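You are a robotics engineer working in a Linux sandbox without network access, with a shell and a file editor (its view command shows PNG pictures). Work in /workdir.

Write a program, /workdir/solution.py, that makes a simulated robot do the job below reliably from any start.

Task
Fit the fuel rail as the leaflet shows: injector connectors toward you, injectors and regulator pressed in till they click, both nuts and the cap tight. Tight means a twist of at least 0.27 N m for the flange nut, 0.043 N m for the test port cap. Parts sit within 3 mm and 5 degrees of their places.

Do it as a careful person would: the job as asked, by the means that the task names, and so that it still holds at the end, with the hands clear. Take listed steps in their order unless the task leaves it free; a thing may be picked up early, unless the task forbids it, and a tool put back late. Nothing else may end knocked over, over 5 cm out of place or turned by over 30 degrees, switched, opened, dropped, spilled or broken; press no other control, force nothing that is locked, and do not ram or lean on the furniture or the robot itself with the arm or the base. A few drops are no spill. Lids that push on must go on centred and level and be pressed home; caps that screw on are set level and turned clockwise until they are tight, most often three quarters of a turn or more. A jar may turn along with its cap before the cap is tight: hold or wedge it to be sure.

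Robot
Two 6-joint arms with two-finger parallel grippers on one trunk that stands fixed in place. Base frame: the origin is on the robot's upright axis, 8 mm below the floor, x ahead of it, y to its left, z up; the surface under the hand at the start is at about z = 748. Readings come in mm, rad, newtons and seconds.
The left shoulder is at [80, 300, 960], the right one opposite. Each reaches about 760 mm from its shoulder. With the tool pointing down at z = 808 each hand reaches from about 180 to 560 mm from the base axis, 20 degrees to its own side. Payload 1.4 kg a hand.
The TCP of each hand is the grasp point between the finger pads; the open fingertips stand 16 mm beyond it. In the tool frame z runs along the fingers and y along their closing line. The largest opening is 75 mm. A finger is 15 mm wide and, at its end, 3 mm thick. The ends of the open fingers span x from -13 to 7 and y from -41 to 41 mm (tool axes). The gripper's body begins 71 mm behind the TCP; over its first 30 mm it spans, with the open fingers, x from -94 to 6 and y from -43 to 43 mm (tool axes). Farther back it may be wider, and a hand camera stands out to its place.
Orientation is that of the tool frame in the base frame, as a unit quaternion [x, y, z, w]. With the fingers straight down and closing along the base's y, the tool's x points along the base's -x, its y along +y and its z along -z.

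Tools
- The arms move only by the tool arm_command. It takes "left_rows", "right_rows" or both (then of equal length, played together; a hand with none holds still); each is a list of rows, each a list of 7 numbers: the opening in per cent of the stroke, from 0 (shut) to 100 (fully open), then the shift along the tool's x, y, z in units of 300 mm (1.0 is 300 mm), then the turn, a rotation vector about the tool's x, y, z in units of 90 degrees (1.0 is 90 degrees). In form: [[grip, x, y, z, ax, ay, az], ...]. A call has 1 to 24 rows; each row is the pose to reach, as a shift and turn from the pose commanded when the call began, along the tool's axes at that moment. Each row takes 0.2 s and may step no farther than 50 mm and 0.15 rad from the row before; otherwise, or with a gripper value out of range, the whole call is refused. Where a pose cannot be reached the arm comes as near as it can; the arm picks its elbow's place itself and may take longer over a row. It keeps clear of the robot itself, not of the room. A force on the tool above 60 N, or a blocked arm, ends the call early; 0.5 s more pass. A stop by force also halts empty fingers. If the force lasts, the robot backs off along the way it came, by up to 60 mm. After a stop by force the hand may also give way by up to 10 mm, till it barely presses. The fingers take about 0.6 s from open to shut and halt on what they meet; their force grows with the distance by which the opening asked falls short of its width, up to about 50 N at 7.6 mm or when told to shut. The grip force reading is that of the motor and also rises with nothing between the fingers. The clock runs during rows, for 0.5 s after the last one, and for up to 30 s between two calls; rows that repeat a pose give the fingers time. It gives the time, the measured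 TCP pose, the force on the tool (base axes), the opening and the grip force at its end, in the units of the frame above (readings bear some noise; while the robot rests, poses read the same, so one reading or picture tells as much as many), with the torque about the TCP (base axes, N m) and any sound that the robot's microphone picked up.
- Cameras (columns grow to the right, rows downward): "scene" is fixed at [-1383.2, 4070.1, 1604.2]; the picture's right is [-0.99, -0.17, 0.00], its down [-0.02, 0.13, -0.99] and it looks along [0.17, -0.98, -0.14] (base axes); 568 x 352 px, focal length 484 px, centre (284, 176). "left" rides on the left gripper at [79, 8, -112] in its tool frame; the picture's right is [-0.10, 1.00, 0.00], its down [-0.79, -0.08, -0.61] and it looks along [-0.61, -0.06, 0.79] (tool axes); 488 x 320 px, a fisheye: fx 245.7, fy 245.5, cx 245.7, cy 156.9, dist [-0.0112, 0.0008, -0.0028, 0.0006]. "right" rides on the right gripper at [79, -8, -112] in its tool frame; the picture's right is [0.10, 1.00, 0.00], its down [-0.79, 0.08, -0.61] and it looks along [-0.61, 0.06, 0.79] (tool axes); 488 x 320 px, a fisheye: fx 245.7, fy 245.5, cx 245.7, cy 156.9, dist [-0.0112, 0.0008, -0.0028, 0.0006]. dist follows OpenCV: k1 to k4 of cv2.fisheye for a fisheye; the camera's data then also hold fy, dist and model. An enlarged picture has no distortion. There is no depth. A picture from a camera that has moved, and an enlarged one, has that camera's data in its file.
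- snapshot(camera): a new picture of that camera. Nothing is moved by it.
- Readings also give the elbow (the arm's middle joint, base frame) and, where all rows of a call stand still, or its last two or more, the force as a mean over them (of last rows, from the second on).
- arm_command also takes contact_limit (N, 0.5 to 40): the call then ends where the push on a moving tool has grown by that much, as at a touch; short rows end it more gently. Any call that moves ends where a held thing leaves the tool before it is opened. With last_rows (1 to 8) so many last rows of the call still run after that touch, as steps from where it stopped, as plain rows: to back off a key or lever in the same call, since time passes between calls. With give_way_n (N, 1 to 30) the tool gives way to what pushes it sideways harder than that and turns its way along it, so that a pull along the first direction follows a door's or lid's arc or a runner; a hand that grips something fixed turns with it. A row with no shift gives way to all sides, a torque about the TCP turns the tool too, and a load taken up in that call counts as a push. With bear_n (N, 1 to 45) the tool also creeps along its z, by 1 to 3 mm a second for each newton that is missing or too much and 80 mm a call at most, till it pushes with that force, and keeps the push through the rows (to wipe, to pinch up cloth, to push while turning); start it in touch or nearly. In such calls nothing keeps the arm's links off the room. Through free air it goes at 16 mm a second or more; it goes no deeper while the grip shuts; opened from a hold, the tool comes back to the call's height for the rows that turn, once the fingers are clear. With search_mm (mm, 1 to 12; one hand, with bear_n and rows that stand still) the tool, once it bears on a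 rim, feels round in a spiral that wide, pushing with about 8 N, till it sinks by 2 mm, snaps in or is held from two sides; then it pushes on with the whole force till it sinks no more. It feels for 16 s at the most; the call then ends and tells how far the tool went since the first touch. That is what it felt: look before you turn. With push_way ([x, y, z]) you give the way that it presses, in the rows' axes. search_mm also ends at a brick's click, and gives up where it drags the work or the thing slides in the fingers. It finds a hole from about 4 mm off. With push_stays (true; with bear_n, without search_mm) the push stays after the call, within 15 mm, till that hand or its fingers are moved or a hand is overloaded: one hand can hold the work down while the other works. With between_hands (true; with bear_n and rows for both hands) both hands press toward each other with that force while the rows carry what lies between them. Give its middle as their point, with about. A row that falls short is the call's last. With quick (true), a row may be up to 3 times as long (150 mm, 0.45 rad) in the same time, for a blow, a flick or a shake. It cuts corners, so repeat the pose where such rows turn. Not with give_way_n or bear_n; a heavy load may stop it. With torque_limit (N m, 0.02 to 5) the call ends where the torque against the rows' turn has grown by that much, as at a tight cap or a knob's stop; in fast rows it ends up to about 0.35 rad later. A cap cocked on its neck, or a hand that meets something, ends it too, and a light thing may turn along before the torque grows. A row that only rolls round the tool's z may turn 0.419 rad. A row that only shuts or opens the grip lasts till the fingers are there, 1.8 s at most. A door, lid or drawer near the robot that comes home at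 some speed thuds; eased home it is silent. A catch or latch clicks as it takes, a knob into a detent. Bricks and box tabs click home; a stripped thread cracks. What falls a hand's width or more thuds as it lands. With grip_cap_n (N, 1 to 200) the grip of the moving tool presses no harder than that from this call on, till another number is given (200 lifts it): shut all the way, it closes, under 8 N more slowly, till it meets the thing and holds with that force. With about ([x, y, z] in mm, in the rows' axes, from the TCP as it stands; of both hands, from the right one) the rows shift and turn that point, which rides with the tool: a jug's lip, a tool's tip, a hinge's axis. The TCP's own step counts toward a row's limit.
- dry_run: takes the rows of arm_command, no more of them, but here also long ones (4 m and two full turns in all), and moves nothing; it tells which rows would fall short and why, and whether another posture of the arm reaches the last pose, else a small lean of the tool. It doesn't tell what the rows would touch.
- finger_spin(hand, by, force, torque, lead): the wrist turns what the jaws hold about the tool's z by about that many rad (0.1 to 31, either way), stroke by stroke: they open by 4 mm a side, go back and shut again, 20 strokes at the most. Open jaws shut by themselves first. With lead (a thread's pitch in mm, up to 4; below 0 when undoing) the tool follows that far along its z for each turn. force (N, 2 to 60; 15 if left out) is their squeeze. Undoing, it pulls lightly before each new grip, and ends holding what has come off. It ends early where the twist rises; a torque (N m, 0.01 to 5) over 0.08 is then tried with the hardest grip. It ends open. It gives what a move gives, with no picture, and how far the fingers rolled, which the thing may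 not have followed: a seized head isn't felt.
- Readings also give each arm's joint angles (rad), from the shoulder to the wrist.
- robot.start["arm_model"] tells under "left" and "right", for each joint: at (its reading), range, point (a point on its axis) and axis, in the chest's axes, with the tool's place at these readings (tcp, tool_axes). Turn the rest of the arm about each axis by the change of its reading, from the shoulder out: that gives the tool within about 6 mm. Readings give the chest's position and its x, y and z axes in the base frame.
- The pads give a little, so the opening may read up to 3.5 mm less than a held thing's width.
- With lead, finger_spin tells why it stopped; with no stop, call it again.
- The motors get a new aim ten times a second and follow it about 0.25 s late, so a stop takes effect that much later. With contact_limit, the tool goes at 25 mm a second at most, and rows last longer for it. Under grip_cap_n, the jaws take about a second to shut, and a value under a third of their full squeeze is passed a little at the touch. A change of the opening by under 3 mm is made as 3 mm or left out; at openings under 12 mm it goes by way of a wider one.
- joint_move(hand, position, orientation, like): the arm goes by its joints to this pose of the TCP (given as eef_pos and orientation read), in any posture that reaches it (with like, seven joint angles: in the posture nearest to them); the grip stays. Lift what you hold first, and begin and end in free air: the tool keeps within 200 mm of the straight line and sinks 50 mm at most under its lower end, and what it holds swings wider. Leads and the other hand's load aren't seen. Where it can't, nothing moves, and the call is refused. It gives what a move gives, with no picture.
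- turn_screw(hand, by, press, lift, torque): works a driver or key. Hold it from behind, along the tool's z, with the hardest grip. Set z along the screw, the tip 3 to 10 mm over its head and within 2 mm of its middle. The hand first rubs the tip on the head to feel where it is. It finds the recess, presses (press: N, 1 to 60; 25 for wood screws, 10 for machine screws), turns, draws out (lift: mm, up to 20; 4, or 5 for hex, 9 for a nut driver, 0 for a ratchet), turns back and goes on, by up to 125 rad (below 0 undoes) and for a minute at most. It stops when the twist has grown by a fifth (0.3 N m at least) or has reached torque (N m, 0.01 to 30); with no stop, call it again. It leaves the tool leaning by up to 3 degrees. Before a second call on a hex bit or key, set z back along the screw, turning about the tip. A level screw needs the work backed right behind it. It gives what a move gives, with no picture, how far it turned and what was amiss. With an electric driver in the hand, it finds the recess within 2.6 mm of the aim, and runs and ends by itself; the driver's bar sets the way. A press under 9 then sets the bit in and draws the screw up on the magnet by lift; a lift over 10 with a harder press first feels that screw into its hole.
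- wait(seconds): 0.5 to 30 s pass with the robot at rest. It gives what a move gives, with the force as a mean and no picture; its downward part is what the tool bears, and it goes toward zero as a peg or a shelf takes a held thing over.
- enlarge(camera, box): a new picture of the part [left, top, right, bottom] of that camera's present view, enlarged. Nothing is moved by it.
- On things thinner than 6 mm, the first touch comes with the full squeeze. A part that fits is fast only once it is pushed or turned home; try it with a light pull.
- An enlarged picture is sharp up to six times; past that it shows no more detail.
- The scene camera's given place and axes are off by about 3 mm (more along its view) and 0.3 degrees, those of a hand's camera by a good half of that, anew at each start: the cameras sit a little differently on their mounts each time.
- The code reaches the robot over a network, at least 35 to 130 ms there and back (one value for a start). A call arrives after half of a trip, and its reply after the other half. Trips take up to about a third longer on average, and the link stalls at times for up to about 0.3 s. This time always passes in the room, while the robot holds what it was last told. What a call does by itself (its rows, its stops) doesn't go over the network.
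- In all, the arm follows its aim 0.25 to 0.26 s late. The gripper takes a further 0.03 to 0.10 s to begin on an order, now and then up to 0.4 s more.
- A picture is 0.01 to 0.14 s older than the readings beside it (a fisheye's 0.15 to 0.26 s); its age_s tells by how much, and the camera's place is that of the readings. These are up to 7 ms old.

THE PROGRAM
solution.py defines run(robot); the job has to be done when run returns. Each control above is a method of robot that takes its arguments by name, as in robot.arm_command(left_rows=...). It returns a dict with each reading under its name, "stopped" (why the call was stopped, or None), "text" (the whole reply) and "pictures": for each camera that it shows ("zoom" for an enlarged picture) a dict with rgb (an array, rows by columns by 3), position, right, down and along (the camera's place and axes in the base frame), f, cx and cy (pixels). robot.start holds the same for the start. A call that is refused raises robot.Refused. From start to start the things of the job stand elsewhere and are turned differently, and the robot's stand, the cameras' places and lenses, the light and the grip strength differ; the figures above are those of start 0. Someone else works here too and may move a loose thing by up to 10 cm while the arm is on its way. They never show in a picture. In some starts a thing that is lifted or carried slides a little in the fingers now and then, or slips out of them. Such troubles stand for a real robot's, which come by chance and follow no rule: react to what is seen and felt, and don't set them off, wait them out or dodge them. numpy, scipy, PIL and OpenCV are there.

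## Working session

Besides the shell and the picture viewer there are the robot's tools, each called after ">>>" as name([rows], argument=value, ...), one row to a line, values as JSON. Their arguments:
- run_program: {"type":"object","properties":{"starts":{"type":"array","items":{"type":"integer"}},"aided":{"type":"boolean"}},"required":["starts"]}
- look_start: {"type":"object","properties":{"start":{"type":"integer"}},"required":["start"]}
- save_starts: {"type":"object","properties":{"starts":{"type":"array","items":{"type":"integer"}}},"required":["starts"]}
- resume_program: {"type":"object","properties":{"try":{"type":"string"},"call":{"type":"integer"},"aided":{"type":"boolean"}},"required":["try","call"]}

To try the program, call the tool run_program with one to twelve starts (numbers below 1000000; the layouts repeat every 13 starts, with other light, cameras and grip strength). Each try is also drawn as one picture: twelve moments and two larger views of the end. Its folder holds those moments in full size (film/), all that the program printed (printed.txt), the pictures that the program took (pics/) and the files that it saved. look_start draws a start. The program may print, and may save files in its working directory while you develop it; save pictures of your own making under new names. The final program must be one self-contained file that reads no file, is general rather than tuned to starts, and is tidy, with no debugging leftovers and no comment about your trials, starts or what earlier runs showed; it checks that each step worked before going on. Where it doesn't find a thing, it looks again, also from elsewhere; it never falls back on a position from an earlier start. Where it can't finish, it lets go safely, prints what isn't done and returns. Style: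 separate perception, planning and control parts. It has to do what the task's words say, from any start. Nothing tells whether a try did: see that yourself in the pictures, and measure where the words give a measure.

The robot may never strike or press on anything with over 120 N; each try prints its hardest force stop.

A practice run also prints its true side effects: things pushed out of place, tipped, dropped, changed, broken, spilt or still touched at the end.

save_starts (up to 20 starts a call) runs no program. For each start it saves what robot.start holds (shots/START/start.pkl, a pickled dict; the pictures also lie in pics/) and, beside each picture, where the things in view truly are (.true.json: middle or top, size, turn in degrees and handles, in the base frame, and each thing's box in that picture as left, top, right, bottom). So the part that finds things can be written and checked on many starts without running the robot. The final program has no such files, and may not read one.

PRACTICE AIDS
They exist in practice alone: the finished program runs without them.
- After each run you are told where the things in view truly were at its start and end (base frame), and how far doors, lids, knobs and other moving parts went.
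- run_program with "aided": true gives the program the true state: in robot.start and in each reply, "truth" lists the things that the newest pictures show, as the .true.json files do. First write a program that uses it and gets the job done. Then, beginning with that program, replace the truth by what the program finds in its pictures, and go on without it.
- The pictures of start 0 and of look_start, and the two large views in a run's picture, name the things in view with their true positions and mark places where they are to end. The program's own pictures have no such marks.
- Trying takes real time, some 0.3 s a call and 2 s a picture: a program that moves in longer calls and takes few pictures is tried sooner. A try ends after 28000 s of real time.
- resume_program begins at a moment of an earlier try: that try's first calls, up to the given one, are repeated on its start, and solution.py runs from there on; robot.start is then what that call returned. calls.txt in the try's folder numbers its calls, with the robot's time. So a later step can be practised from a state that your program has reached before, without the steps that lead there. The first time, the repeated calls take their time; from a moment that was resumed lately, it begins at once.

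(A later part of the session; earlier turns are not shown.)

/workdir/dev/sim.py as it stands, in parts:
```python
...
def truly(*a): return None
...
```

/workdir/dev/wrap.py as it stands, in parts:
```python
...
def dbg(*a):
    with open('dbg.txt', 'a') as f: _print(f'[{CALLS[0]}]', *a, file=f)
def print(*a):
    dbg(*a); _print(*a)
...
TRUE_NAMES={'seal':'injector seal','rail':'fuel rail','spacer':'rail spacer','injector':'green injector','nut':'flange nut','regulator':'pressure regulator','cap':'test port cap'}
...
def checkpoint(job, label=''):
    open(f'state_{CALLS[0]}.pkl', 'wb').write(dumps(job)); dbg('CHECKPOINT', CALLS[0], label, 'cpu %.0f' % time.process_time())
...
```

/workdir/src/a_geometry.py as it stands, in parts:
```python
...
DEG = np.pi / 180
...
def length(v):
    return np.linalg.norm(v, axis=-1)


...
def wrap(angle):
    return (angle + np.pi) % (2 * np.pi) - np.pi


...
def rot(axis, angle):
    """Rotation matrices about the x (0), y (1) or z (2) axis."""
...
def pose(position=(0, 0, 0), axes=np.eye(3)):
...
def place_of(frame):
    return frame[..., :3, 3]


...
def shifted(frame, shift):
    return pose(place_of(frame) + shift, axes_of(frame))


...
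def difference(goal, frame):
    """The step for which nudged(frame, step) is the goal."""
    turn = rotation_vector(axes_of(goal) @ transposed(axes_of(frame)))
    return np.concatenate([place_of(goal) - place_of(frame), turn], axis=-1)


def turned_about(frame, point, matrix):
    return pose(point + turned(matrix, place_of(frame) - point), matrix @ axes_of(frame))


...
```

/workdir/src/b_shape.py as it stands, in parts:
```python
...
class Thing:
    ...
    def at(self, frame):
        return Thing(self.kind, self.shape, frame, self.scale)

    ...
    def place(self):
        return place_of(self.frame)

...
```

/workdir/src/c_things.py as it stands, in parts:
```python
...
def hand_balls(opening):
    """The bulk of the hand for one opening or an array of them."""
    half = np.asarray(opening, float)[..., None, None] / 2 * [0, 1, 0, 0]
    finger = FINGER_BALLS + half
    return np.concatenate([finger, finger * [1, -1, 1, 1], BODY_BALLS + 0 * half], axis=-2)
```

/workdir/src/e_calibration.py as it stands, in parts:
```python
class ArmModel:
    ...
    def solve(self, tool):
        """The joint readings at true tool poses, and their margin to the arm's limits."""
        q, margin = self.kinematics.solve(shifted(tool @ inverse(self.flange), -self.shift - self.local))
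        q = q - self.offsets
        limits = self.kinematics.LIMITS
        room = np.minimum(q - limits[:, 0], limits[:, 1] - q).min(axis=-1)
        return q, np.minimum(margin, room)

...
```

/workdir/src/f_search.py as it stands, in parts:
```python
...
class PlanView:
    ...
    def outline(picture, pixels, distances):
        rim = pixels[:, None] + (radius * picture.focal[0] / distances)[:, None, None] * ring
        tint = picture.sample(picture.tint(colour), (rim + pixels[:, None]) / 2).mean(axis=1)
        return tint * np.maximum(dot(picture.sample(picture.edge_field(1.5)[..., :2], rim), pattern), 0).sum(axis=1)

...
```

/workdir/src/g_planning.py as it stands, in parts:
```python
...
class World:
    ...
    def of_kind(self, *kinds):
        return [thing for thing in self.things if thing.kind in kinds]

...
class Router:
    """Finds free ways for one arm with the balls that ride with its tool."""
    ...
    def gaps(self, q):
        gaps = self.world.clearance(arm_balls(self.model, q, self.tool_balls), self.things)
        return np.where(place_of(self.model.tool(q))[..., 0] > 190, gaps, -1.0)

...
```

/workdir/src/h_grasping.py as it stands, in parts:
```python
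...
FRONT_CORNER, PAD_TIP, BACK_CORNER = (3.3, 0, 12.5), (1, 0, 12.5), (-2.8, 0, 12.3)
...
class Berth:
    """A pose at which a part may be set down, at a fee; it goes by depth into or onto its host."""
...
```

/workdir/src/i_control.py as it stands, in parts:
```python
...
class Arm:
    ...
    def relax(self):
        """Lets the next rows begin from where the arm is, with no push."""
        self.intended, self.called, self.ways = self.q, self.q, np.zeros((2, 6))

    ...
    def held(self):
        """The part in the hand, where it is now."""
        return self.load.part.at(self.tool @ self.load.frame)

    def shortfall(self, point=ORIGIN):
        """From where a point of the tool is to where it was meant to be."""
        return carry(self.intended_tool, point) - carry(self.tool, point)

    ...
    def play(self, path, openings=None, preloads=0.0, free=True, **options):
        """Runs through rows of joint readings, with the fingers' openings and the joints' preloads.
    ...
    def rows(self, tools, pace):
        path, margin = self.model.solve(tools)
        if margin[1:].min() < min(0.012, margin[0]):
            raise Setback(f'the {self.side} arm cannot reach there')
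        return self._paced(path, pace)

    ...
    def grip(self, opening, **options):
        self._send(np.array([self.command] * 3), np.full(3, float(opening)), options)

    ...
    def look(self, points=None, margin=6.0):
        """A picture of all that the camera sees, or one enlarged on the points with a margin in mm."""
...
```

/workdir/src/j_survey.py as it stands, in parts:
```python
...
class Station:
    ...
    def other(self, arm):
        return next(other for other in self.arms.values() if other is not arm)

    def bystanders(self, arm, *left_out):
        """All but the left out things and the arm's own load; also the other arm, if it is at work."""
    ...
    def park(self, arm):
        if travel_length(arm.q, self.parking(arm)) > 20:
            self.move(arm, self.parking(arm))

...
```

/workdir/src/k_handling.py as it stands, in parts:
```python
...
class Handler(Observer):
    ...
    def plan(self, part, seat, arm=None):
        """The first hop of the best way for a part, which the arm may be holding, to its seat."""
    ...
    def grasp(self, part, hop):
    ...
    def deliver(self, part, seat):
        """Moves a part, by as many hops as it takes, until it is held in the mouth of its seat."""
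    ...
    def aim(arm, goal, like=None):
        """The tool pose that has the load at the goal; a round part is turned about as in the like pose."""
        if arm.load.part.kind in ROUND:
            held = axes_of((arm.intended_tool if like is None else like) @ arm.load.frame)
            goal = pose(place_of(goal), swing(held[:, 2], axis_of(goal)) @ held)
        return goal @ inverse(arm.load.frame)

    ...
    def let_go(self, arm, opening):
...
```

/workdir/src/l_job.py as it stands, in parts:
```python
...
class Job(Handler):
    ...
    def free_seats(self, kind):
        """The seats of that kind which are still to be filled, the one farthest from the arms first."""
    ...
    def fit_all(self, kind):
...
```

```bash
cd /workdir && cat src/c_things.py
```

```text
# The things at size factor 1.  Each stands on its origin with z up; x points away from the robot
# and y to its left when the thing is fitted.

ORIGIN = np.zeros(3)
PITCH = 91.0
BOSS_Y = PITCH * np.array([1.5, 0.5, -0.5, -1.5])
BOSS_TOP, SEAL_FLOOR = 71.1, 66.1
STUD_X, STUD_Y, POST_TOP, STUD_TOP = 45.2, (PITCH, -PITCH), 110.9, 154.5
PLATE = ((-65.6, -202.2, 0), (130.7, 202.2, 6))
SEAL_HEIGHT, SPACER_HEIGHT, NUT_HEIGHT, CAP_HEIGHT = 10.9, 27.2, 9.0, 17.0
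NOZZLE, INJECTOR_HEIGHT, SPIGOT = 19.3, 78.9, 11.9
BAR_SIDE, BAR_LOW, BAR_TOP, TAB_LOW, TAB_TOP = 10.75, 14.9, 34.2, 16.0, 19.2
PORT_Y, PORT_FOOT, PORT_TOP = 160.6, 39.7, 48.7
SOCKET_Y, SOCKET_TOP = -160.9, 47.0
BLOCK_PITCH, BLOCK_HALF = 64.2, (133.7, 69.5)
SEAL_BLOCK_TOP, PARTS_BLOCK_TOP, STAND_TOP = 28.6, 21.3, 36.5
SEAL_SPOTS = [(BLOCK_PITCH * k, 37.3, SEAL_BLOCK_TOP) for k in (-1.5, -0.5, 0.5, 1.5)]
INJECTOR_HOLES = [(BLOCK_PITCH * k, -26.8, SEAL_BLOCK_TOP) for k in (-1.5, -0.5, 0.5, 1.5)]
SPACER_SPOTS = [(BLOCK_PITCH * k, 34.5, PARTS_BLOCK_TOP) for k in (-1.5, -0.5)]
NUT_SPOTS = [(BLOCK_PITCH * k, -34.5, PARTS_BLOCK_TOP) for k in (-1.5, -0.5)]
CAP_SPOT, REGULATOR_HOLE = (37.0, -35.0, PARTS_BLOCK_TOP), (36.1, 30.6, PARTS_BLOCK_TOP)
RAIL_SEAT = POST_TOP + SPACER_HEIGHT - TAB_LOW
SEATS = {
    'seal': [(0, y, SEAL_FLOOR) for y in BOSS_Y],
    'injector': [(0, y, SEAL_FLOOR + SEAL_HEIGHT - NOZZLE) for y in BOSS_Y],
    'spacer': [(STUD_X, y, POST_TOP) for y in STUD_Y],
    'rail': [(0, 0, RAIL_SEAT)],
    'nut': [(STUD_X, y, RAIL_SEAT + TAB_TOP) for y in STUD_Y],
    'cap': [(0, PORT_Y, RAIL_SEAT + PORT_FOOT)],
    'regulator': [(0, SOCKET_Y, RAIL_SEAT + SOCKET_TOP - SPIGOT)],
}


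def rectangle(low, high, z):
    return np.array([(low[0], low[1], z), (high[0], low[1], z), (high[0], high[1], z), (low[0], high[1], z)])


def manifold_shape():
    shape = Shape()
    shape.block(*PLATE)
    for z in (0, 6):
        shape.loop(rectangle(*PLATE, z))
    for near, far in ((-38.7, -25.9), (93.1, 106.2)):
        shape.hull([(x, side * y, z) for x in (near, far) for side in (-1, 1)
                    for y, z in ((175.8, 6), (175.8, 49.7), (171.8, 57.7))])
        shape.box((near, -175.8, 0), (far, 175.8, 57.7))
        for x in (near, far):
            for z in (6, 57.7):
                shape.line((x, -166, z), (x, 166, z))
            for y in (-175.8, 175.8):
                shape.line((x, y, 16), (x, y, 47.7))
    for y in BOSS_Y:
        shape.lathe((0, y, 0), Z, [(17.5, 30, ''), (17.5, 46, '|'), (17.5, 67.5, 'o|'), (17.5, BOSS_TOP, 'o'),
                                   (13.6, BOSS_TOP, 'o'), (13, 69.1, 'o'), (13, SEAL_FLOOR, 'o'),
                                   (7, SEAL_FLOOR, 'o'), (7, 52, '')])
        shape.lathe((0, y, 30.1), X, [(21.9, -25.9, 'o|'), (21.9, 93.1, 'o')])
        shape.circle(np.array([-38.7, y, 30.1]), X, 18.3)
        shape.rod((0, y, 0), Z, 17.5, 30, BOSS_TOP)
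        shape.rod((0, y, 30.1), X, 21.9, -26, 93)
    for y in STUD_Y:
        shape.lathe((STUD_X, y, 0), Z, [(14, 6, ''), (12.3, 53, '|'), (10.2, POST_TOP, 'o'), (4.1, POST_TOP, 'o|'),
                                        (4.1, STUD_TOP - 1, ''), (3.5, STUD_TOP, 'o'), (0, STUD_TOP, '')])
        shape.block((STUD_X - 4, y - 30, 6), (STUD_X + 4, y + 30, 44))
        shape.rod((STUD_X, y, 0), Z, 13, 6, 60)
        shape.rod((STUD_X, y, 0), Z, 11, 60, POST_TOP)
        shape.rod((STUD_X, y, 0), Z, 4.1, POST_TOP, STUD_TOP)
    for y in (-PITCH, 0, PITCH):
        shape.circle(np.array([-38.7, y, 47.6]), X, 4.1)
    for x in (-52.9, 120.7):
        for y in (-191.6, 191.6):
            shape.lathe((x, y, 0), Z, [(8.5, 6, ''), (8.5, 6.8, 'o'), (5.5, 6.8, ''), (5.5, 11, ''), (0, 11, '')])
            shape.rod((x, y, 0), Z, 6.5, 6, 11)
    return shape


def ring_shape(radius, height, bore, bevel):
    shape = Shape()
    shape.lathe(ORIGIN, Z, [(bore, 1.3, 'o'), (bore + 1.3, 0, 'o'), (radius - bevel, 0, ''), (radius, bevel, 'o|'),
                            (radius, height - bevel, 'o'), (radius - bevel, height, 'o'),
                            (bore + 1.3, height, 'o'), (bore, height - 1.3, 'o'), (bore, 1.3, '')])
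    shape.rod(ORIGIN, Z, radius, 0, height)
    return shape


def cap_shape():
    shape = Shape()
    shape.lathe(ORIGIN, Z, [(0, 0, ''), (7.2, 0, 'o|'), (7.2, 10.7, 'o|'), (7.2, 15.9, 'o'), (3.5, 16.7, ''),
                            (0, CAP_HEIGHT, '')])
    shape.rod(ORIGIN, Z, 7.2, 0, CAP_HEIGHT)
    return shape


def nut_shape():
    """Its flats face along y and at every 60 degrees from there."""
    shape = Shape()
    shape.lathe(ORIGIN, Z, [(4.6, 0, ''), (9.3, 0, 'o'), (9.3, 1.6, 'o'), (7, 2.5, ''), (4.6, 2.5, '')])
    shape.circle(NUT_HEIGHT * Z, Z, 4.6)
    corners = np.array([(8.1 * np.cos(k), 8.1 * np.sin(k), 0) for k in np.arange(6) * np.pi / 3])
    shape.hull(np.vstack([corners + 1.6 * Z, corners + NUT_HEIGHT * Z]))
    shape.loop(corners + NUT_HEIGHT * Z)
    for corner in corners:
        shape.line(corner + 2.5 * Z, corner + NUT_HEIGHT * Z)
    shape.rod(ORIGIN, Z, 9.3, 0, 1.6)
    shape.rod(ORIGIN, Z, 7, 1.6, NUT_HEIGHT)
    return shape


def regulator_shape():
    shape = Shape()
    shape.lathe(ORIGIN, Z, [(0, 0, ''), (4.5, 0, 'o|'), (6.4, 3.2, '|'), (6.4, SPIGOT, 'o'), (10.6, SPIGOT, '|'),
                            (17.2, 16.2, 'o|'), (17.2, 25.8, 'o'), (19.8, 25.8, 'o|'), (19.8, 29.1, 'o'),
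                            (17.1, 29.1, 'o|'), (17.1, 39.8, '|'), (13.9, 44.2, 'o'), (2.3, 44.2, '|'),
                            (2.3, 53.1, ''), (3.1, 53.1, '|'), (2.1, 57.2, 'o'), (0, 57.2, '')])
    for radius, low, high in ((6.4, 0, SPIGOT), (13, SPIGOT, 44.2), (17.2, 16, 40.5), (19.8, 25.8, 29.1),
                              (3, 44.2, 57.2)):
        shape.rod(ORIGIN, Z, radius, low, high)
    return shape


def injector_shape():
    """Its connector points along -x."""
    shape = Shape()
    shape.lathe(ORIGIN, Z, [(0, 0, ''), (4.2, 0, 'o|'), (6.4, 4.4, '|'), (6.4, NOZZLE, 'o'), (9.5, NOZZLE, 'o'),
                            (11.2, 20.9, 'o|'), (11.2, 36.4, 'o|'), (11.2, 54.8, '|'), (8.5, 58.9, 'o'),
                            (5.9, 58.9, 'o|'), (5.9, 69.5, 'o|'), (7.8, 71.6, '|'), (5.9, 75.4, 'o|'),
                            (4.9, INJECTOR_HEIGHT, 'o'), (0, INJECTOR_HEIGHT, '')])
    shape.block((-28.5, -8.5, 40.9), (-5, 8.5, 54.7))
    end = np.array([(-28.5, y, z) for y, z in ((-8.5, 40.9), (8.5, 40.9), (8.5, 54.7), (-8.5, 54.7))])
    shape.loop(end)
    for corner in end:
        shape.line(corner, corner + 19 * X)
    for radius, low, high in ((6.4, 0, NOZZLE), (11.2, 20, 56), (5.9, 56, INJECTOR_HEIGHT), (7.8, 70.5, 73.5)):
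        shape.rod(ORIGIN, Z, radius, low, high)
    return shape


def ring_points(radius, heights, count):
    return np.array([(radius * np.cos(k), radius * np.sin(k), z) for z in heights
                     for k in np.arange(count) * 2 * np.pi / count])


INJECTOR_GREEN = np.vstack([ring_points(8.5, (39, 46, 53), 6),
                            [(x, y, z) for x in (-16, -25) for y in (-6, 6) for z in (43, 52)]])
INJECTOR_DARK, INJECTOR_RED = ring_points(8.5, (24, 31), 5), ring_points(6.5, (72.5,), 6)
INJECTOR_CORE = np.array([(0, 0, 42), (0, 0, 52), (-12, 0, 48), (-22, 0, 48)], float)


def rail_shape():
    shape = Shape()

    def section(y, inset=0.0):
        side, low, top, bevel = BAR_SIDE - inset, BAR_LOW + inset, BAR_TOP - inset, 3.2 - inset
        return np.array([(sign * x, y, z) for sign in (-1, 1) for x, z in
                         ((side - bevel, low), (side, low + bevel), (side, top - bevel), (side - bevel, top))])

    shape.hull(np.vstack([section(-177), section(177), section(-180.3, 3), section(180.3, 3)]))
    shape.box((-BAR_SIDE, -180.3, BAR_LOW), (BAR_SIDE, 180.3, BAR_TOP))
    for a, b in zip(section(-176), section(176)):
        shape.line(a, b)
    for y in (-180.3, 180.3):
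        shape.loop(np.array([(-7.6, y, 18), (-7.6, y, 31), (7.6, y, 31), (7.6, y, 18)]))
    for y in BOSS_Y:
        shape.lathe((0, y, 0), Z, [(0, 0, ''), (11.8, 0, 'o|'), (11.8, 15.5, 'o'), (7, 15.5, '')])
        shape.rod((0, y, 0), Z, 11.8, 0, 15.5)
    shape.lathe((0, SOCKET_Y, 0), Z, [(10.5, BAR_TOP, 'o|'), (10.5, SOCKET_TOP, 'o'), (8.3, SOCKET_TOP, 'o'),
                                      (7.3, SOCKET_TOP - 1, 'o'), (7.3, BAR_TOP, '')])
    shape.rod((0, SOCKET_Y, 0), Z, 10.5, BAR_TOP, SOCKET_TOP)
    shape.lathe((0, PORT_Y, 0), Z, [(6.7, BAR_TOP, '|'), (6.7, PORT_FOOT, ''), (4.05, PORT_FOOT, 'o|'),
                                    (4.05, PORT_TOP, 'o'), (0, PORT_TOP + 0.5, '')])
    shape.rod((0, PORT_Y, 0), Z, 7, BAR_TOP, PORT_FOOT)
    shape.rod((0, PORT_Y, 0), Z, 4.05, PORT_FOOT, PORT_TOP)
    shape.lathe((0, 180.3, 24.5), Y, [(8, 0, ''), (8, 5, ''), (4.3, 5, '|'), (4.3, 17.5, ''), (5.3, 17.5, '|'),
                                      (3.6, 23.5, 'o'), (0, 23.5, '')])
    shape.rod((0, 180.3, 24.5), Y, 6, 0, 23.5)
    for y in STUD_Y:
        tip = [(STUD_X + 12.7 * np.cos(k), y + 12.7 * np.sin(k), TAB_TOP) for k in np.linspace(-80, 80, 9) * DEG]
        outline = np.array([(BAR_SIDE, y - 17.2, TAB_TOP), *tip, (BAR_SIDE, y + 17.2, TAB_TOP)])
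        for a, b in zip(outline, outline[1:]):
            shape.line(a, b)
        shape.hull(np.vstack([outline, outline - (TAB_TOP - TAB_LOW) * Z]))
        shape.circle(np.array([STUD_X, y, TAB_TOP]), Z, 5.4)
        shape.box((BAR_SIDE, y - 14.5, TAB_LOW), (STUD_X + 11, y + 14.5, TAB_TOP))
    return shape


def block_shape(half, top, holes, bore=6.7):
    shape = Shape()
    low, high = (-half[0], -half[1], 0), (*half, top)
    shape.block(low, high)
    for z in (0, top):
        shape.loop(rectangle(low, high, z))
    for corner in rectangle(low, high, 0):
        shape.line(corner, corner + top * Z)
    for hole in holes:
        shape.circle(np.array(hole), Z, bore)
    return shape


def driver_shape():
    """The nut driver in its stand."""
    shape = block_shape((53.5, 34), STAND_TOP, [(0, 0, STAND_TOP)], bore=10)
    shape.lathe(ORIGIN, Z, [(4, STAND_TOP, '|'), (4, 72, ''), (11, 72, '|'), (14.5, 77, '|'), (14.5, 143, '|'),
                            (11, 148, 'o'), (0, 148, '')])
    shape.rod(ORIGIN, Z, 19, STAND_TOP, 152)
    return shape


def leaflet_shape():
    """The leaflet on its tent-shaped stand, with the origin in the middle of its front foot."""
    shape = Shape()
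    lean, slope, half = 20 * DEG, 305.0, 227.0
    ridge = slope * np.array([np.sin(lean), 0, np.cos(lean)])
    shape.hull([corner + side * half * Y for corner in (ORIGIN, ridge, 2 * ridge[0] * X) for side in (-1, 1)])
    shape.loop(np.array([half * Y, half * Y + ridge, ridge - half * Y, -half * Y]))
    shape.box((0, -half, 0), (90, half, slope), pose(axes=rot(1, lean)))
    return shape


def unknown_shape():
    """The space round the manifold in which things may stand that haven't been seen yet."""
    shape = Shape()
    shape.box((-420, -900, 0), (500, 900, 160))
    shape.box((200, -330, 0), (500, 330, 320))
    return shape


SHAPES = {
    'manifold': manifold_shape(),
    'seal': ring_shape(11.9, SEAL_HEIGHT, 7.05, 1.1),
    'injector': injector_shape(),
    'spacer': ring_shape(9.5, SPACER_HEIGHT, 4.75, 0.5),
    'rail': rail_shape(),
    'nut': nut_shape(),
    'cap': cap_shape(),
    'regulator': regulator_shape(),
    'seal block': block_shape(BLOCK_HALF, SEAL_BLOCK_TOP, INJECTOR_HOLES),
    'parts block': block_shape(BLOCK_HALF, PARTS_BLOCK_TOP, [REGULATOR_HOLE]),
    'driver': driver_shape(),
    'leaflet': leaflet_shape(),
    'unknown': unknown_shape(),
}


def make(kind, frame, scale):
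    return Thing(kind, SHAPES[kind], frame, scale)


# The hand, in the tool frame.  Finger rows: z, x of the back edge, thickness.

FINGER = np.array([(16, -4, 2.8), (-11, -32, 7.7), (-36, -58, 18.3), (-46, -76, 22.5), (-51, -92, 24.7),
                   (-64, -92, 24.7)])
FINGER_FRONT, FULL_OPENING = 6.0, 75.0


@lru_cache(maxsize=128)
def hand_shape(opening):
    """What the hand hides from the cameras, with a millimetre to spare."""
    shape = Shape()
    for side in (-1, 1):
        for rows in (FINGER[:2], FINGER[1:]):
            shape.hull([(x, side * (opening / 2 + y), z + (z > 0)) for z, back, thickness in rows
                        for x in (back - 1, FINGER_FRONT + 1) for y in (-1, thickness + 1)])
    shape.block((-95, -66, -250), (8, 66, -57))
    shape.box((-50, -opening / 2 - 15, -57), (8, opening / 2 + 15, 16))
    return shape


def finger_edges(opening):
    """The edges that the fingers show to their own camera."""
    shape = Shape()
    for side in (-1, 1):
        for ends in (((6, 2.77, 16), (5.8, 7.71, -11.05)), ((5.8, 7.71, -11.05), (5.5, 24.68, -51.11)),
                     ((-3.5, -0.49, 16), (-35, 1.32, -14)), ((5, 0.1, 16), (-2.5, 0.1, 16))):
            shape.line(*[(x, side * (opening / 2 + y), z) for x, y, z in ends])
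    return shape


def finger_balls():
    """Rows of centre and radius for the finger on the +y side of a shut hand."""
    rows = []
    for z in (14.5, 11.5, 8, 4, -1, -7, -14, -22, -31, -42, -55):
        back, thickness = (np.interp(-z, -FINGER[:, 0], FINGER[:, k]) for k in (1, 2))
        radius = thickness / 2
        first, last = FINGER_FRONT - radius, back + radius
        for x in np.linspace(first, last, int(np.ceil((first - last) / max(5, 1.7 * radius))) + 1):
            rows.append((x, radius, z, radius * (1 if z > -10 else 1.15)))
    return np.array(rows)


FINGER_BALLS = finger_balls()
BODY_BALLS = np.array([(x, y, -82, 25) for x in (-74, -44, -14) for y in (-23, 23)]
                      + [(-44, 0, z, 38) for z in (-118, -148, -178)]
                      + [(-80, 0, -105, 24), (8, 0, -127, 15), (32, 0, -127, 15), (56, 0, -127, 15),
                         (86, 0, -121, 24)])


def hand_balls(opening):
    """The bulk of the hand for one opening or an array of them."""
    half = np.asarray(opening, float)[..., None, None] / 2 * [0, 1, 0, 0]
    finger = FINGER_BALLS + half
    return np.concatenate([finger, finger * [1, -1, 1, 1], BODY_BALLS + 0 * half], axis=-2)
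```

```bash
cd /workdir && cat src/g_planning.py && grep -n "^def \|^class \|^    def \|^[A-Z_]* = " src/a_geometry.py src/b_shape.py src/d_vision.py src/f_search.py | cut -d: -f3- | cut -c1-140
```

```text
# =============================================================================
# Planning
# =============================================================================

JOINT_REACH = np.array([450.0, 450.0, 350.0, 240.0, 170.0, 90.0])    # mm of travel that a rad stands for
JOINT_MARGIN = 0.06
TRUNK_EDGE = np.array([160.0, 882.0])    # x and z of the front edge of the plate that the arms stand on


class World:
    """What is known to be on the table."""

    def __init__(self):
        self.things, self.manifold = [], None

    @property
    def table(self):
        return self.manifold.place[2]

    @property
    def scale(self):
        return self.manifold.scale

    def of_kind(self, *kinds):
        return [thing for thing in self.things if thing.kind in kinds]

    def without(self, *left_out):
        return [self.manifold] + [thing for thing in self.things if not any(thing is other for other in left_out)]

    def solids(self, *left_out):
        return [thing for thing in self.without(*left_out) if thing.kind != 'unknown']

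    def ground(self, points):
        """The points dropped onto the table, the manifold or a block."""
        eye = np.array([500.0, 0.0, 1e5])
        rays = unit(np.column_stack([points[:, :2], np.full(len(points), self.table)]) - eye)
        hits = [thing.first_hit(eye, rays) for thing in [self.manifold] + self.of_kind('seal block', 'parts block')]
        return np.column_stack([points[:, :2], np.maximum(eye[2] + np.min(hits, axis=0) * rays[:, 2], self.table)])

    def rested(self, thing):
        """The thing raised or lowered a little, so that it rests on what is under it."""
        points = thing.point(thing.shape.edges[thing.shape.edges[:, 8] == 0, :3])
        heights = points[:, 2] - self.ground(points)[:, 2]
        lowest = heights[heights > -9].min(initial=10)
        return thing.at(shifted(thing.frame, -lowest * (lowest < 10) * Z))

    def clearance(self, balls, things, horizon=25.0):
        """The least gap between each set of balls (..., n, 4) and the table, the trunk or the things."""
        flat = balls.reshape(-1, 4)
        gaps = np.minimum(flat[:, 2] - self.table, length(np.maximum(flat[:, ::2] - TRUNK_EDGE, 0)))
        reach = horizon + flat[:, 3].max(initial=0)
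        for thing in things:
            offset = flat[:, :3] - thing.middle
            rows = np.flatnonzero(np.einsum('ij,ij->i', offset, offset) < (length(thing.size) / 2 + reach) ** 2)
            if len(rows):
                gaps[rows] = np.minimum(gaps[rows], thing.distance(flat[rows, :3], reach))
        return np.minimum((gaps - flat[:, 3]).reshape(balls.shape[:-1]).min(axis=-1), horizon)


def arm_balls(model, q, tool_balls):
    """The bulk of the forearm and wrist, and of balls that ride with the tool."""
    joints = model.kinematics.chain(q + model.offsets)[1] + model.shift
    elbow, knuckle, centre = (joints[..., k, None, :] for k in (2, 3, 4))
    links = np.concatenate([elbow + np.linspace(0.4, 1, 4)[:, None] * (knuckle - elbow), centre], axis=-2)
    links = np.concatenate([links, np.full(links.shape[:-1] + (1,), 48.0)], axis=-1)
    return np.concatenate([links, placed(model.tool(q), tool_balls)], axis=-2)


def arm_as_thing(model, q, tool_balls, margin):
    """One arm as an obstacle to the other."""
    shoulder, elbow = model.kinematics.chain(q)[1][1:3]
    shape = Shape()
    for *centre, radius in np.vstack([np.linspace([*shoulder, 55], [*elbow, 55], 4), arm_balls(model, q, tool_balls)]):
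        shape.rod(centre, Z, radius + margin, -radius - margin, radius + margin)
        shape.lathe(centre, Z, [(0, -radius, ''), (radius, -radius / 2, ''), (radius, radius / 2, ''), (0, radius, '')])
    return Thing('arm', shape, np.eye(4))


def travel_length(a, b):
    return length((b - a) * JOINT_REACH)


class Router:
    """Finds free ways for one arm with the balls that ride with its tool."""

    def __init__(self, world, model, things, tool_balls):
        self.world, self.model, self.things, self.tool_balls = world, model, things, tool_balls

    def gaps(self, q):
        gaps = self.world.clearance(arm_balls(self.model, q, self.tool_balls), self.things)
        return np.where(place_of(self.model.tool(q))[..., 0] > 190, gaps, -1.0)

    @staticmethod
    def _free(a, b, ends):
        """The wanted gap shrinks toward the ends of the way to the gaps that these have."""
        q = np.linspace(a, b, int(travel_length(a, b) / 9) + 2)
        spans = np.array([travel_length(end, q) for end, _, _ in ends])
        wanted = np.minimum(np.min([gap - 1 + 0.12 * span for (_, gap, _), span in zip(ends, spans)], axis=0), 16)
        for stride in (5, 1):
            for (_, _, router), span in zip(ends, spans):
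                rows = np.flatnonzero(span <= 3 * spans.min(axis=0))[::stride]
                if len(rows) and (router.gaps(q[rows]) < wanted[rows]).any():
                    return False
        return True

    def route(self, start, goal, arriving):
        """Joint readings to pass from start to goal; None if no way is found.

        arriving is the router for the opening that the fingers take halfway.
        """
        ends = [(q, float(router.gaps(q)), router) for q, router in ((start, self), (goal, arriving))]
        if self._free(start, goal, ends):
            return [goal]
        exits = [self._exits(q, ends) for q in (start, goal)]
        ways = [[a, b] for a in exits[0] for b in exits[1]]
        ways += [[a, self._raised((a + b) / 2, lift), b] for a, b in ways[:12] for lift in (60, 130)]
        ways += [[a, self._hub((a + b) / 2), b] for a in exits[0] for b in exits[1]]
        ways = [way for way in ways if all(q is not None for q in way)]
        ways.sort(key=lambda way: sum(map(travel_length, [start] + way, way + [goal])))
        for way in ways[:250]:
            if all(self._free(a, b, ends) for a, b in zip(way, way[1:])):
                return way + [goal]
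        return None

    def _exits(self, q, ends):
        """The posture itself, and postures in freer air to which it has a straight way."""
        tool = self.model.tool(q)
        inward = unit((self.model.kinematics.base - place_of(tool)) * [1, 1, 0])
        ways = [Z, -axis_of(tool), unit(Z + inward), unit(Z - axis_of(tool)), inward]
        options, margin = self.model.solve(shifted(tool, np.array([d * way for d in (35, 80, 150) for way in ways])))
        return [q] + [option for option in options[margin > 0.03] if self._free(q, option, ends)]

    def _raised(self, q, lift):
        raised, margin = self.model.solve(shifted(self.model.tool(q), lift * Z))
        return raised if margin > 0.03 else None

    @staticmethod
    def _hub(q):
        """A drawn-in, high posture facing the same way."""
        return np.array([q[0], 0.1, -0.15, 1.05, q[4] / 2, q[5]])


def camera_poses(target, distances, aims):
    """Camera poses all round a target that put it at the given angles above the picture's middle."""
    grid = np.meshgrid(np.arange(0, 360, 22.5) * DEG, np.array([25, 38, 50, 62, 74, 86]) * DEG, distances,
                       np.arange(0, 360, 22.5) * DEG, aims, indexing='ij')
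    azimuth, elevation, distance, roll, aim = (values.ravel() for values in grid)
    axes = rot(2, azimuth) @ rot(1, np.pi / 2 + elevation) @ rot(2, roll)
    return pose(target - distance[:, None] * axes[..., 2], axes @ rot(0, -aim))


def plan_view(router, start, points, distances, earlier=(), steepness=0.0):
    """Joint readings from which the camera sees most of the points, unlike the earlier camera poses.

    Returns them with their merit, or None.
    """
    model, target = router.model, points.mean(axis=0)
    cameras = camera_poses(target, distances, (0.2, 0.36))
    q, margin = model.solve(cameras @ inverse(model.mount))
    rows = np.flatnonzero((margin > 2 * JOINT_MARGIN) & (np.abs(q[:, 0]) < 1.3))
    if not len(rows):
        return None
    cameras, q = cameras[rows], q[rows]
    eyes, members = np.unique(np.round(place_of(cameras)), axis=0, return_inverse=True)
    seen = np.ones((len(eyes), len(points)), bool)
    for eye, row in zip(eyes, seen):
        for thing in router.things:
            if length(np.cross(thing.middle - eye, unit(target - eye))) < length(thing.size) / 2 + 60:
                row &= thing.first_hit(eye, unit(points - eye)) > length(points - eye) - 1
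    local = (points - place_of(cameras)[:, None]) @ axes_of(cameras)
    sideways, upward = np.arctan2(local[..., 0], local[..., 2]), -np.arctan2(local[..., 1], local[..., 2])
    framed = (np.abs(sideways) < 0.85) & (upward < 0.6) & ((upward > 0.05) | (np.abs(sideways) < 0.2) & (upward > -0.2))
    shown = (seen[members.ravel()] & framed).mean(axis=1)
    sight = unit(target - place_of(cameras))
    merit = 2 * shown - travel_length(start, q) / 2500 - length(target - place_of(cameras)) / 900
    merit = merit - steepness * sight[:, 2]
    if len(earlier):
        earlier = np.array(earlier)
        parallax = angle_between(sight[:, None], target - place_of(earlier)).min(axis=1)
        twist = angle_between(axis_of(cameras, 0)[:, None], axis_of(earlier, 0)).min(axis=1)
        merit = merit + 1.5 * np.minimum(parallax, 0.7) + 0.3 * np.minimum(twist, 0.7)
    order = np.argsort(-merit)
    order = order[shown[order] > 0.25]
    for chunk in np.array_split(order, len(order) // 60 + 1):
        free = chunk[router.gaps(q[chunk]) > 18] if len(chunk) else chunk
        if len(free):
            return q[free[0]], merit[free[0]]
    return None
DEG = np.pi / 180
def unit(v):
def length(v):
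def dot(a, b):
def wrap(angle):
def angle_between(a, b):
def heading(v):
def rot(axis, angle):
def rotation(vector):
def rotation_vector(matrix):
def swing(a, b):
def square_to(v):
def transposed(matrix):
def turned(matrix, v):
def pose(position=(0, 0, 0), axes=np.eye(3)):
def place_of(frame):
def axes_of(frame):
def axis_of(frame, index=2):
def inverse(frame):
def carry(frame, points):
def placed(frames, points):
def shifted(frame, shift):
def nudged(frame, step):
def difference(goal, frame):
def turned_about(frame, point, matrix):
def lever(arm):
def spread(shift, turn_deg, axes=np.eye(3)):
def spread_at(covariance, arm):
class Kinematics:
    def __init__(self, side):
    def chain(self, q):
    def forward(self, q):
    def jacobian(self, q):
    def sag(self, q):
    def solve(self, tool):
class Shape:
    def __init__(self):
    def _stations(span):
    def _mark(self, points, directions, span, radius=0.0, slope=0.0, side=0.0):
    def line(self, a, b):
    def loop(self, corners):
    def circle(self, centre, axis, radius):
    def lathe(self, origin, axis, profile):
    def hull(self, corners):
    def block(self, low, high):
    def box(self, low, high, frame=np.eye(4)):
    def rod(self, origin, axis, radius, z0, z1):
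    def edge_points(self, eye):
    def first_hit(self, eye, rays):
    def bounds(self):
    def middle(self):
    def size(self):
    def balls(self):
    def distance(self, points, horizon):
class Thing:
    def __init__(self, kind, shape, frame, scale=1.0):
    def at(self, frame):
    def place(self):
    def middle(self):
    def size(self):
    def point(self, local):
    def local(self, points):
    def first_hit(self, eye, rays):
    def balls(self):
    def distance(self, points, horizon=60.0):
def edge_directions(image):
def spread_edges(field, blur):
def edge_pattern(run):
class Picture:
    def __init__(self, data, camera, hand):
    def eye(self):
    def repose(self, camera):
    def _bent(self, angle):
    def project(self, points):
    def rays(self, pixels):
    def inside(self, pixels, border=2):
    def smooth(self, blur):
    def edge_field(self, blur):
    def tint(self, colour):
    def depth(self, others=()):
    def unhidden(self):
    def sample(self, image, pixels):
    def shows(self, pixels):
    def sees(self, points, others=(), slack=0.8, hand=True):
class EdgeTrace:
    def __init__(self, picture, thing, others, pitch):
    def strengths(self, reach, stride=1):
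    def shift_scores(self, shifts, stride):
    def peaks(self, reach, stride=1, keep=4):
class Fit:
    def __init__(self, thing, information, match, count):
def fit_edges(thing, pictures, doubt, others=(), blurs=(4, 2, 1, 1), expected=None, slack=0.001):
def slide_onto_edges(thing, picture, span, others=(), keep=1):
def sweep(thing, pictures, places, blur, tile=110.0, samples=60):
def summits(places, scores, apart, count):
def level_grid(low, high, step, z):
class PlanView:
    def __init__(self, pictures, z):
    def matches(self, thing, height, yaws, allowed, count):
def in_the_way(thing, eye, target, radius=60.0):
def best_views(pictures, points, others, count):
def upright_doubt(shift, yaw_deg):
def load_of(block):
def find_standing(kind, pictures, manifold, others):
    def allowed(places):
def seen_share(pictures, places, others, evidence):
def tint_share(pictures, places, others, colour):
def green_spots(pictures, table, others, count):
def round_spots(pictures, places, radius, colour, others, count):
    def outline(picture, pixels, distances):
def attitudes(tilts_deg, turns, rolls=1):
def settle(starts, pictures, others, merit=lambda fit: fit.match):
    def ranked(things, blurs=(3, 2, 1.5, 1, 0.6, 0.4, 0.3)):
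def green_pixels(picture, spot, others):
def pose_injector(spot, pictures, scale, others):
    def colours(frames):
    def unlike(frames, scores, apart, count):
def pose_round(kind, spot, pictures, scale, others):
def measure(thing, pictures, focus, doubt, others, trust=0.1):
```

```bash
cd /workdir && cat dev/dl.py dev/ed.py dev/x6.py dev/sim.py dev/par.sh dev/feas.py; python3 - <<'E'
import pickle,numpy as np
L,N=pickle.load(open('runs/044_start24/log.pkl','rb'))
for e in L[-8:]:
    r=e['reply']
    print(e['call'],e['name'],len(e['kw'].get('right_rows',[])),r['t'],r['right_width'],r['right_grip_force'],r['right_eef_pos'],r['right_wrist_torque'],[ (t['centre'],t['yaw']) for t in r.get('truth',[]) if 'flange' in t['name']])
print(L[-1]['reply']['text'])
print(L[-1]['reply']['truth'][:3])
E
ls runs/044_start24; cat runs/044_start24/*.txt | tail -30 | cut -c1-200 | head -5
```

```text
import pickle,glob,sys,cv2,numpy as np
sys.path.insert(0,'/workdir/dev')
from kin import *
np.set_printoptions(precision=2,suppress=True,linewidth=170)
def loadlog(n): return pickle.load(open(glob.glob(f'/workdir/runs/{n}*/log.pkl')[0],'rb'))
def sheet(ims,cols,sc=1,labels=None,name='a',flip=False):
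    out=[]
    for k,im in enumerate(ims):
        im=im[...,::-1] if im.ndim==3 else np.dstack([im]*3)
        if flip: im=im[::-1,::-1]
        im=cv2.resize(np.ascontiguousarray(im),None,fx=sc,fy=sc,interpolation=cv2.INTER_AREA if sc<1 else cv2.INTER_CUBIC)
        if labels is not None: cv2.putText(im,str(labels[k]),(3,14),0,.5,(0,255,255),1)
        out.append(im)
    H=max(i.shape[0] for i in out); W=max(i.shape[1] for i in out); rows=-(-len(out)//cols); M=np.zeros((rows*H,cols*W,3),np.uint8)
    for k,i in enumerate(out): M[k//cols*H:k//cols*H+i.shape[0],k%cols*W:k%cols*W+i.shape[1]]=i
    cv2.imwrite(f'/workdir/pics/{name}.png',M)
import re
def sub(f,a,b,n=1):
    f='/workdir/'+f; s=open(f).read(); assert a in s,(f,a); open(f,'w').write(s.replace(a,b,n))
def between(f,a,b,new):
    f='/workdir/'+f; s=open(f).read(); i=s.index(a); j=s.index(b,i+1) if b else len(s); open(f,'w').write(s[:i]+new+s[j:])

def experiment(robot, S):
    def mark(label):
        a = S.arms['left']; a.grip(a.asked); checkpoint(S, label)
    if S is None:
        S = Job(robot); S.look_round(); mark('surveyed')
    for kind in KINDS:
        ok = S.fit_all(kind); mark(kind)
        if not ok: return print('not done', kind)
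KINDS = ['seal', 'injector', 'spacer', 'rail']
"""planning-level dry run: sim.py N... (worlds) or RUN:CALL ; K=kinds, V=1 verbose"""
exec(open('/workdir/dev/vt.py').read())
exec(open('/workdir/dev/fake.py').read())
V=os.environ.get('V'); OUT=[]
def dbg(*a):
    if V: print(*a)
    if a[0] in('SETBACK','  no view'): OUT.append('!'+' '.join(map(str,a[1:])))
    if a[0]==' plan' and (float(a[2])>2.2 or a[1]=='injector'): OUT.append(a[2]+':'+a[3].split(' ')[0])
def note(*a,**k): pass
def truly(*a): return None
def measure(thing,*a): return Fit(thing,None,1.,100)
_g=Handler.grasp
def grasp(s,part,hop):
    s.arms[hop.side].robot.floor=hop.width-1.5; return _g(s,part,hop)
Handler.grasp=grasp
_r=Fake.reply
def reply(s):
    for k in s.width: s.width[k]=max(s.width[k],s.floor) if s.width[k]<1 else s.width[k]
    return dict(_r(s),text='snap snap snap snap')
Fake.reply=reply; Fake.floor=0
Station.inspect=lambda s,kind,spot:None
def study(n):
    S=Run(n.split(':')[0]).state(int(n.split(':')[1])) if ':' in n else loads(open(f'/workdir/dev/world{n}.pkl','rb').read())
    S.__class__=Job; S.__dict__.setdefault('fitted',[]); W=S.world; t=time.time()
    for a in S.arms.values():
        a.__dict__.pop('preload',0); a.load=None; a.model.local=ORIGIN; a.reading=a.q=S.parking(a); a.column=None; a._lose_command(); a.PLAY=np.zeros(6); a.width=a.asked=75.
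    F=Fake(S.arms)
    if ':' not in n:
        for p in W.of_kind('injector','regulator'): p.frame=W.rested(p).frame
    for kind in SEATS:
        if kind in os.environ.get('K',kind) and hasattr(S,'fit_'+kind): S.fit_all(kind)
        if OUT: print(n,kind,' '.join(OUT)); OUT.clear()
        for a in S.arms.values():
            if a.load: a.load=None; a.reading=a.q=S.parking(a); a.column=None; a._lose_command(); F.cmd[a.side]=a.command
        seats=S.free_seats(kind); W.things=[p for p in W.things if p.kind!=kind or p in S.fitted]
        for seat in seats: p=make(kind,seat.frame,W.scale); W.things.append(p); S.fitted.append(p)
    print(n,'%.0fs'%(time.time()-t),F.calls,'calls')
for n in sys.argv[1:]:
    if ':' in n or os.path.exists(f'/workdir/dev/world{n}.pkl'): study(n)
export OMP_NUM_THREADS=1 OPENBLAS_NUM_THREADS=1
(python3 $1 0 1 2 3 4 5 6 > /tmp/a.txt 2>&1 & python3 $1 7 8 9 10 11 12 > /tmp/b.txt 2>&1; wait); cat /tmp/a.txt /tmp/b.txt
exec(open('/workdir/dev/vt.py').read())
DEPTH={'seal':5,'injector':NOZZLE,'spacer':STUD_TOP-POST_TOP,'rail':16.4,'nut':13.2,'cap':9,'regulator':SPIGOT}
def study(n):
    S=loads(open(f'/workdir/dev/world{n}.pkl','rb').read()); W=S.world; M=W.manifold; models={k:a.model for k,a in S.arms.items()}; t=time.time()
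    for p in W.of_kind('injector','regulator'): p.frame=W.rested(p).frame
    far=lambda b:-min(length((b.mouth-m.kinematics.base)[:2]) for m in models.values())
    for kind in SEATS:
        seats=[Berth(pose(M.point(p)+2*Z*(kind=='seal'),axes_of(M.frame)),0,M,DEPTH[kind]*M.scale) for p in SEATS[kind]]
        parts=sorted(W.of_kind(kind),key=lambda p:p.place[0]); out=[]
        for seat,part in zip(sorted(seats,key=far),parts):
            if kind in os.environ.get('K',kind):
                c,h=Relay(W,models,part,seat).plan()
                if c>1.8: out.append(f'{c:.1f} '+desc(part,h)+('' if h else str(M.local(part.middle).astype(int))))
            part.frame=seat.frame
        if out: print(n,kind,' | '.join(out))
    print(n,'%.0fs'%(time.time()-t))
for n in sys.argv[1:]:
    if int(n)<12: study(n)
602 arm_command 3 1398.2 13.3 8.6 [574.7, -69.7, 902.1] [0.04, -0.02, -0.05] [([576.0, -66.0, 879.0], 67.0), ([499.0, -313.0, 765.0], -92.0)]
603 arm_command 20 1402.8 13.1 8.7 [571.5, -55.4, 899.1] [-0.05, 0.1, 0.08] [([576.0, -66.0, 879.0], -54.0), ([499.0, -313.0, 765.0], -92.0)]
604 arm_command 21 1407.7 30.2 0.1 [575.1, -70.3, 902.3] [-0.05, -0.04, -0.03] [([576.0, -66.0, 879.0], -52.0), ([499.0, -313.0, 765.0], -92.0)]
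605 arm_command 3 1410.1 13.3 9.1 [574.3, -70.0, 901.7] [-0.04, 0.09, -0.06] [([576.0, -66.0, 879.0], -53.0), ([499.0, -313.0, 765.0], -92.0)]
606 arm_command 20 1414.7 13.1 5.6 [572.9, -56.6, 899.3] [0.01, 0.03, 0.05] [([576.0, -66.0, 878.0], -142.0), ([499.0, -313.0, 765.0], -92.0)]
607 arm_command 21 1419.5 30.2 0.0 [573.7, -70.6, 901.8] [-0.07, -0.04, -0.08] [([576.0, -66.0, 878.0], -142.0), ([499.0, -313.0, 765.0], -92.0)]
608 arm_command 3 1421.7 15.8 7.6 [574.8, -71.2, 901.0] [-0.06, -0.04, -0.04] [([576.0, -66.0, 878.0], -142.0), ([499.0, -313.0, 765.0], -92.0)]
609 arm_command 20 1425.0 0.0 0.1 [572.2, -53.8, 907.4] [-0.01, 0.03, -0.07] [([576.0, -66.0, 878.0], -143.0), ([499.0, -313.0, 765.0], -92.0)]
t: 1425.0
left_eef_pos: [307.2, 420.3, 1039.2]
left_orientation: [-0.222, 0.969, 0.024, 0.107]
left_force: [-0.4, 0.1, -0.7]
left_wrist_torque: [-0.06, 0.0, 0.03]
left_width: 74.7
left_grip_force: 0.1
left_joint angles: [-0.454, 0.002, 0.0, 1.573, 1.347, 1.569, -0.003]
left_elbow: [78.0, 309.0, 1224.0]
right_eef_pos: [572.2, -53.8, 907.4]
right_orientation: [-0.029, 0.908, 0.056, 0.415]
right_force: [3.0, 1.7, 1.5]
right_wrist_torque: [-0.01, 0.03, -0.07]
right_width: 0.0
right_grip_force: 0.1
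right_joint angles: [0.497, 0.639, 0.0, 1.47, 0.197, 1.82, 0.321]
right_elbow: [216.1, -215.1, 1172.0]
right joints allow a turn about the tool's z of: [1.745, -2.443]
chest position: [-0.0, -0.2, 959.9]
chest axes: [[1.0, 0.0, 0.0], [0.0, 1.0, 0.0], [0.0, 0.0, 1.0]]
stopped in row 12 (right hand): the held thing left the tool; the commanded pose is now the measured one
[{'name': 'injector seal', 'centre': [533.0, -28.0, 811.0], 'size': [21.0, 21.0, 10.0], 'yaw': -102.0, 'tilt': 1, 'foot_top_z': [806.0, 816.0]}, {'name': 'injector seal', 'centre': [528.0, 54.0, 811.0], 'size': [21.0, 21.0, 10.0], 'yaw': -146.0, 'tilt': 0, 'foot_top_z': [806.0, 816.0]}, {'name': 'injector seal', 'centre': [538.0, -110.0, 811.0], 'size': [21.0, 21.0, 10.0], 'yaw': -117.0, 'tilt': 1, 'foot_top_z': [806.0, 816.0]}]
calls.txt
dbg.txt
film
film.png
log.pkl
pics
printed.txt
solution.py
[561] turned 120 slip 2 [0.46 0.27 2.83] [0.16 0.8  0.49] [-7.3 -8.7  0.2] 0.07 16.3 [ 0.8  -1.09  6.26] yaw 148 tilt 0
[563]    shut 13.7
[564] turned 120 slip 3 [ 0.29  0.82 -1.17] [-0.39  0.15  0.29] [-5.9 -6.6  0.4] 0.1 13.7 [ 0.8  -1.09  6.26] yaw 33 tilt 0
[567] turned 120 slip 1 [1.11 0.43 2.41] [0.02 0.64 0.55] [-7.  -7.9  0. ] 0.09 16.3 [ 0.8  -1.09  6.26] yaw -86 tilt 0
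[570] turned 120 slip 2 [0.51 0.63 0.18] [-0.29  0.37  0.58] [-6.3 -7.1  0.6] 0.11 16.1 [ 0.8  -1.09  5.26] yaw 158 tilt 0
```

```bash
cd /workdir && cat dev/build.py && cat > dev/x10.py <<'E'

def experiment(robot, S):
    W = S.world
    def mark(label):
        a = S.arms['left']; a.grip(a.asked); checkpoint(S, label)
    for kind, pitch in (('nut', 1.25), ('cap', .8)):
        part = sorted(W.of_kind(kind), key=lambda p: p.place[0])[0]; seat = S.free_seats(kind)[0]
        def tell(w): dbg(w, arm.shortfall(np.array(PAD_TIP)), difference(arm.tool, arm.intended_tool)[3:] / DEG, arm.force, arm.torque[2], arm.width, truly(robot, kind, part.at(seat.frame).middle)[18:])
        def tyaw(): return min([t for t in robot.truth if t['name'].startswith(TRUE_NAMES[kind])], key=lambda t: length(t['centre'] - seat.mouth))['yaw']
        for phase in (0, 1, 2):
            if phase:
                hop = S.plan(part, Berth(part.frame, 0, seat.host, seat.depth)); hop.take_grip, hop.take_opening = hop.put_grip, hop.put_opening
                arm = S.grasp(part, hop)
            else:
                arm, hop = S.deliver(part, seat)
            arm.look(S.outline(arm.held), 10)
            centre = seat.mouth; stance = S.aim(arm, seat.frame); height = (arm.held.place - place_of(seat.frame))[2]
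            angles = np.arange(-120, 121, 7.5) * DEG
            q, margin = arm.model.solve(turned_about(shifted(stance, np.array([0, height])[:, None, None] * Z), centre, rot(2, -angles)))
            ok = (margin.min(0) > .06) & (Router(W, arm.model, S.bystanders(arm), hand_balls(hop.put_opening)).gaps(q).min(0) > 1)
            hi = 16 + int(np.cumprod(ok[17:]).sum()); lo = 16 - int(np.cumprod(ok[:16][::-1]).sum()); dbg('span', angles[lo] / DEG, angles[hi] / DEG, height)
            while hi - lo > 16: lo, hi = (lo + 1, hi) if 16 - lo > hi - 16 else (lo, hi - 1)
            S.park(S.other(arm)); first = 16; slips = 0
            def arc(a, pace): r = arm.rows(turned_about(shifted(stance, height * Z), centre, rot(2, -a)), pace); return np.vstack([r, r[-1]])
            if phase == 2: break
            for k in range(40 if phase else 3):
                y0 = tyaw()
                try: arm.play(arc(angles[first:hi + 1], 45), free=False)
                except Setback as e: dbg(e); slips = 2
                span = angles[hi] - angles[first]; first = lo
                slip = wrap((tyaw() - y0) * DEG + span) / DEG
                tell('turned %d slip %d' % (span / DEG, slip))
                height = max(0, height - pitch * W.scale * span / 2 / np.pi)
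                slips += slip > 25 or (span < .9 and slip > 15)
                if slips > 1 or (k == 2 and not phase): break
                arm.relax(); arm.play(np.vstack([arm.intended] * 2 + [arc(angles[lo:hi + 1][::-1], 48)]), hop.put_opening)
                arm.grip(0, grip_cap_n=8)
            S.let_go(arm, hop.put_opening); part.frame = pose(place_of(seat.frame) + height * Z, rot(2, tyaw() * DEG))
            mark('%s %d' % (kind, phase))
        arm.grip(0, grip_cap_n=200); tell('firm'); arm.look(S.outline(arm.held), 10)
        last = 0
        for a in (.5, 1, 1.5, 2, 3, 4, 5, 6, 8, 10, 13, 16, 20, 25, 30, 40, 50, 60):
            try: arm.play(arc(np.linspace(last, a, 4) * DEG, 8), free=False)
            except Setback as e: dbg(e); break
            last = a; tell('twist %.1f' % a)
        arm.look(S.outline(arm.held), 10)
        S.let_go(arm, hop.put_opening); S.fitted.append(part); part.frame = seat.frame; mark(kind)
    S.fit_all('regulator')
E
python3 dev/build.py exp=dev/x10.py state=042_start24:517
```

```text
"""build.py [final] [exp=dev/x.py] [state=RUN:CALL,RUN:CALL...]"""
import sys,glob,re,base64,zlib,pickle
a=dict((x.split('=')+[1])[:2] for x in sys.argv[1:])
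parts=[open(f).read().strip('\n') for f in sorted(glob.glob('/workdir/src/[a-z]_*.py'))]
s='\n\n\n'.join(parts)+'\n'
if 'final' in a:
    s=''.join(l for l in s.splitlines(True) if not l.rstrip().endswith('#dev'))
else:
    if '\ndef run(' not in s: s+='def run(robot): pass\n'
    s+=open('/workdir/dev/wrap.py').read()
    if 'exp' in a: s+=''.join(open(f).read() for f in a['exp'].split(','))
    for st in a.get('state','').split(',') if 'state' in a else []:
        r,c=st.split(':'); f=glob.glob(f'/workdir/runs/{r}*/state_{c}.pkl')[0]; b=open(f,'rb').read()
        s+=f'\nSTATES.append(({c},{base64.b64encode(zlib.compress(b))!r}))\n'
compile(s,'solution.py','exec'); open('/workdir/solution.py','w').write(s); print(len(s.splitlines()),'lines')
2893 lines
```

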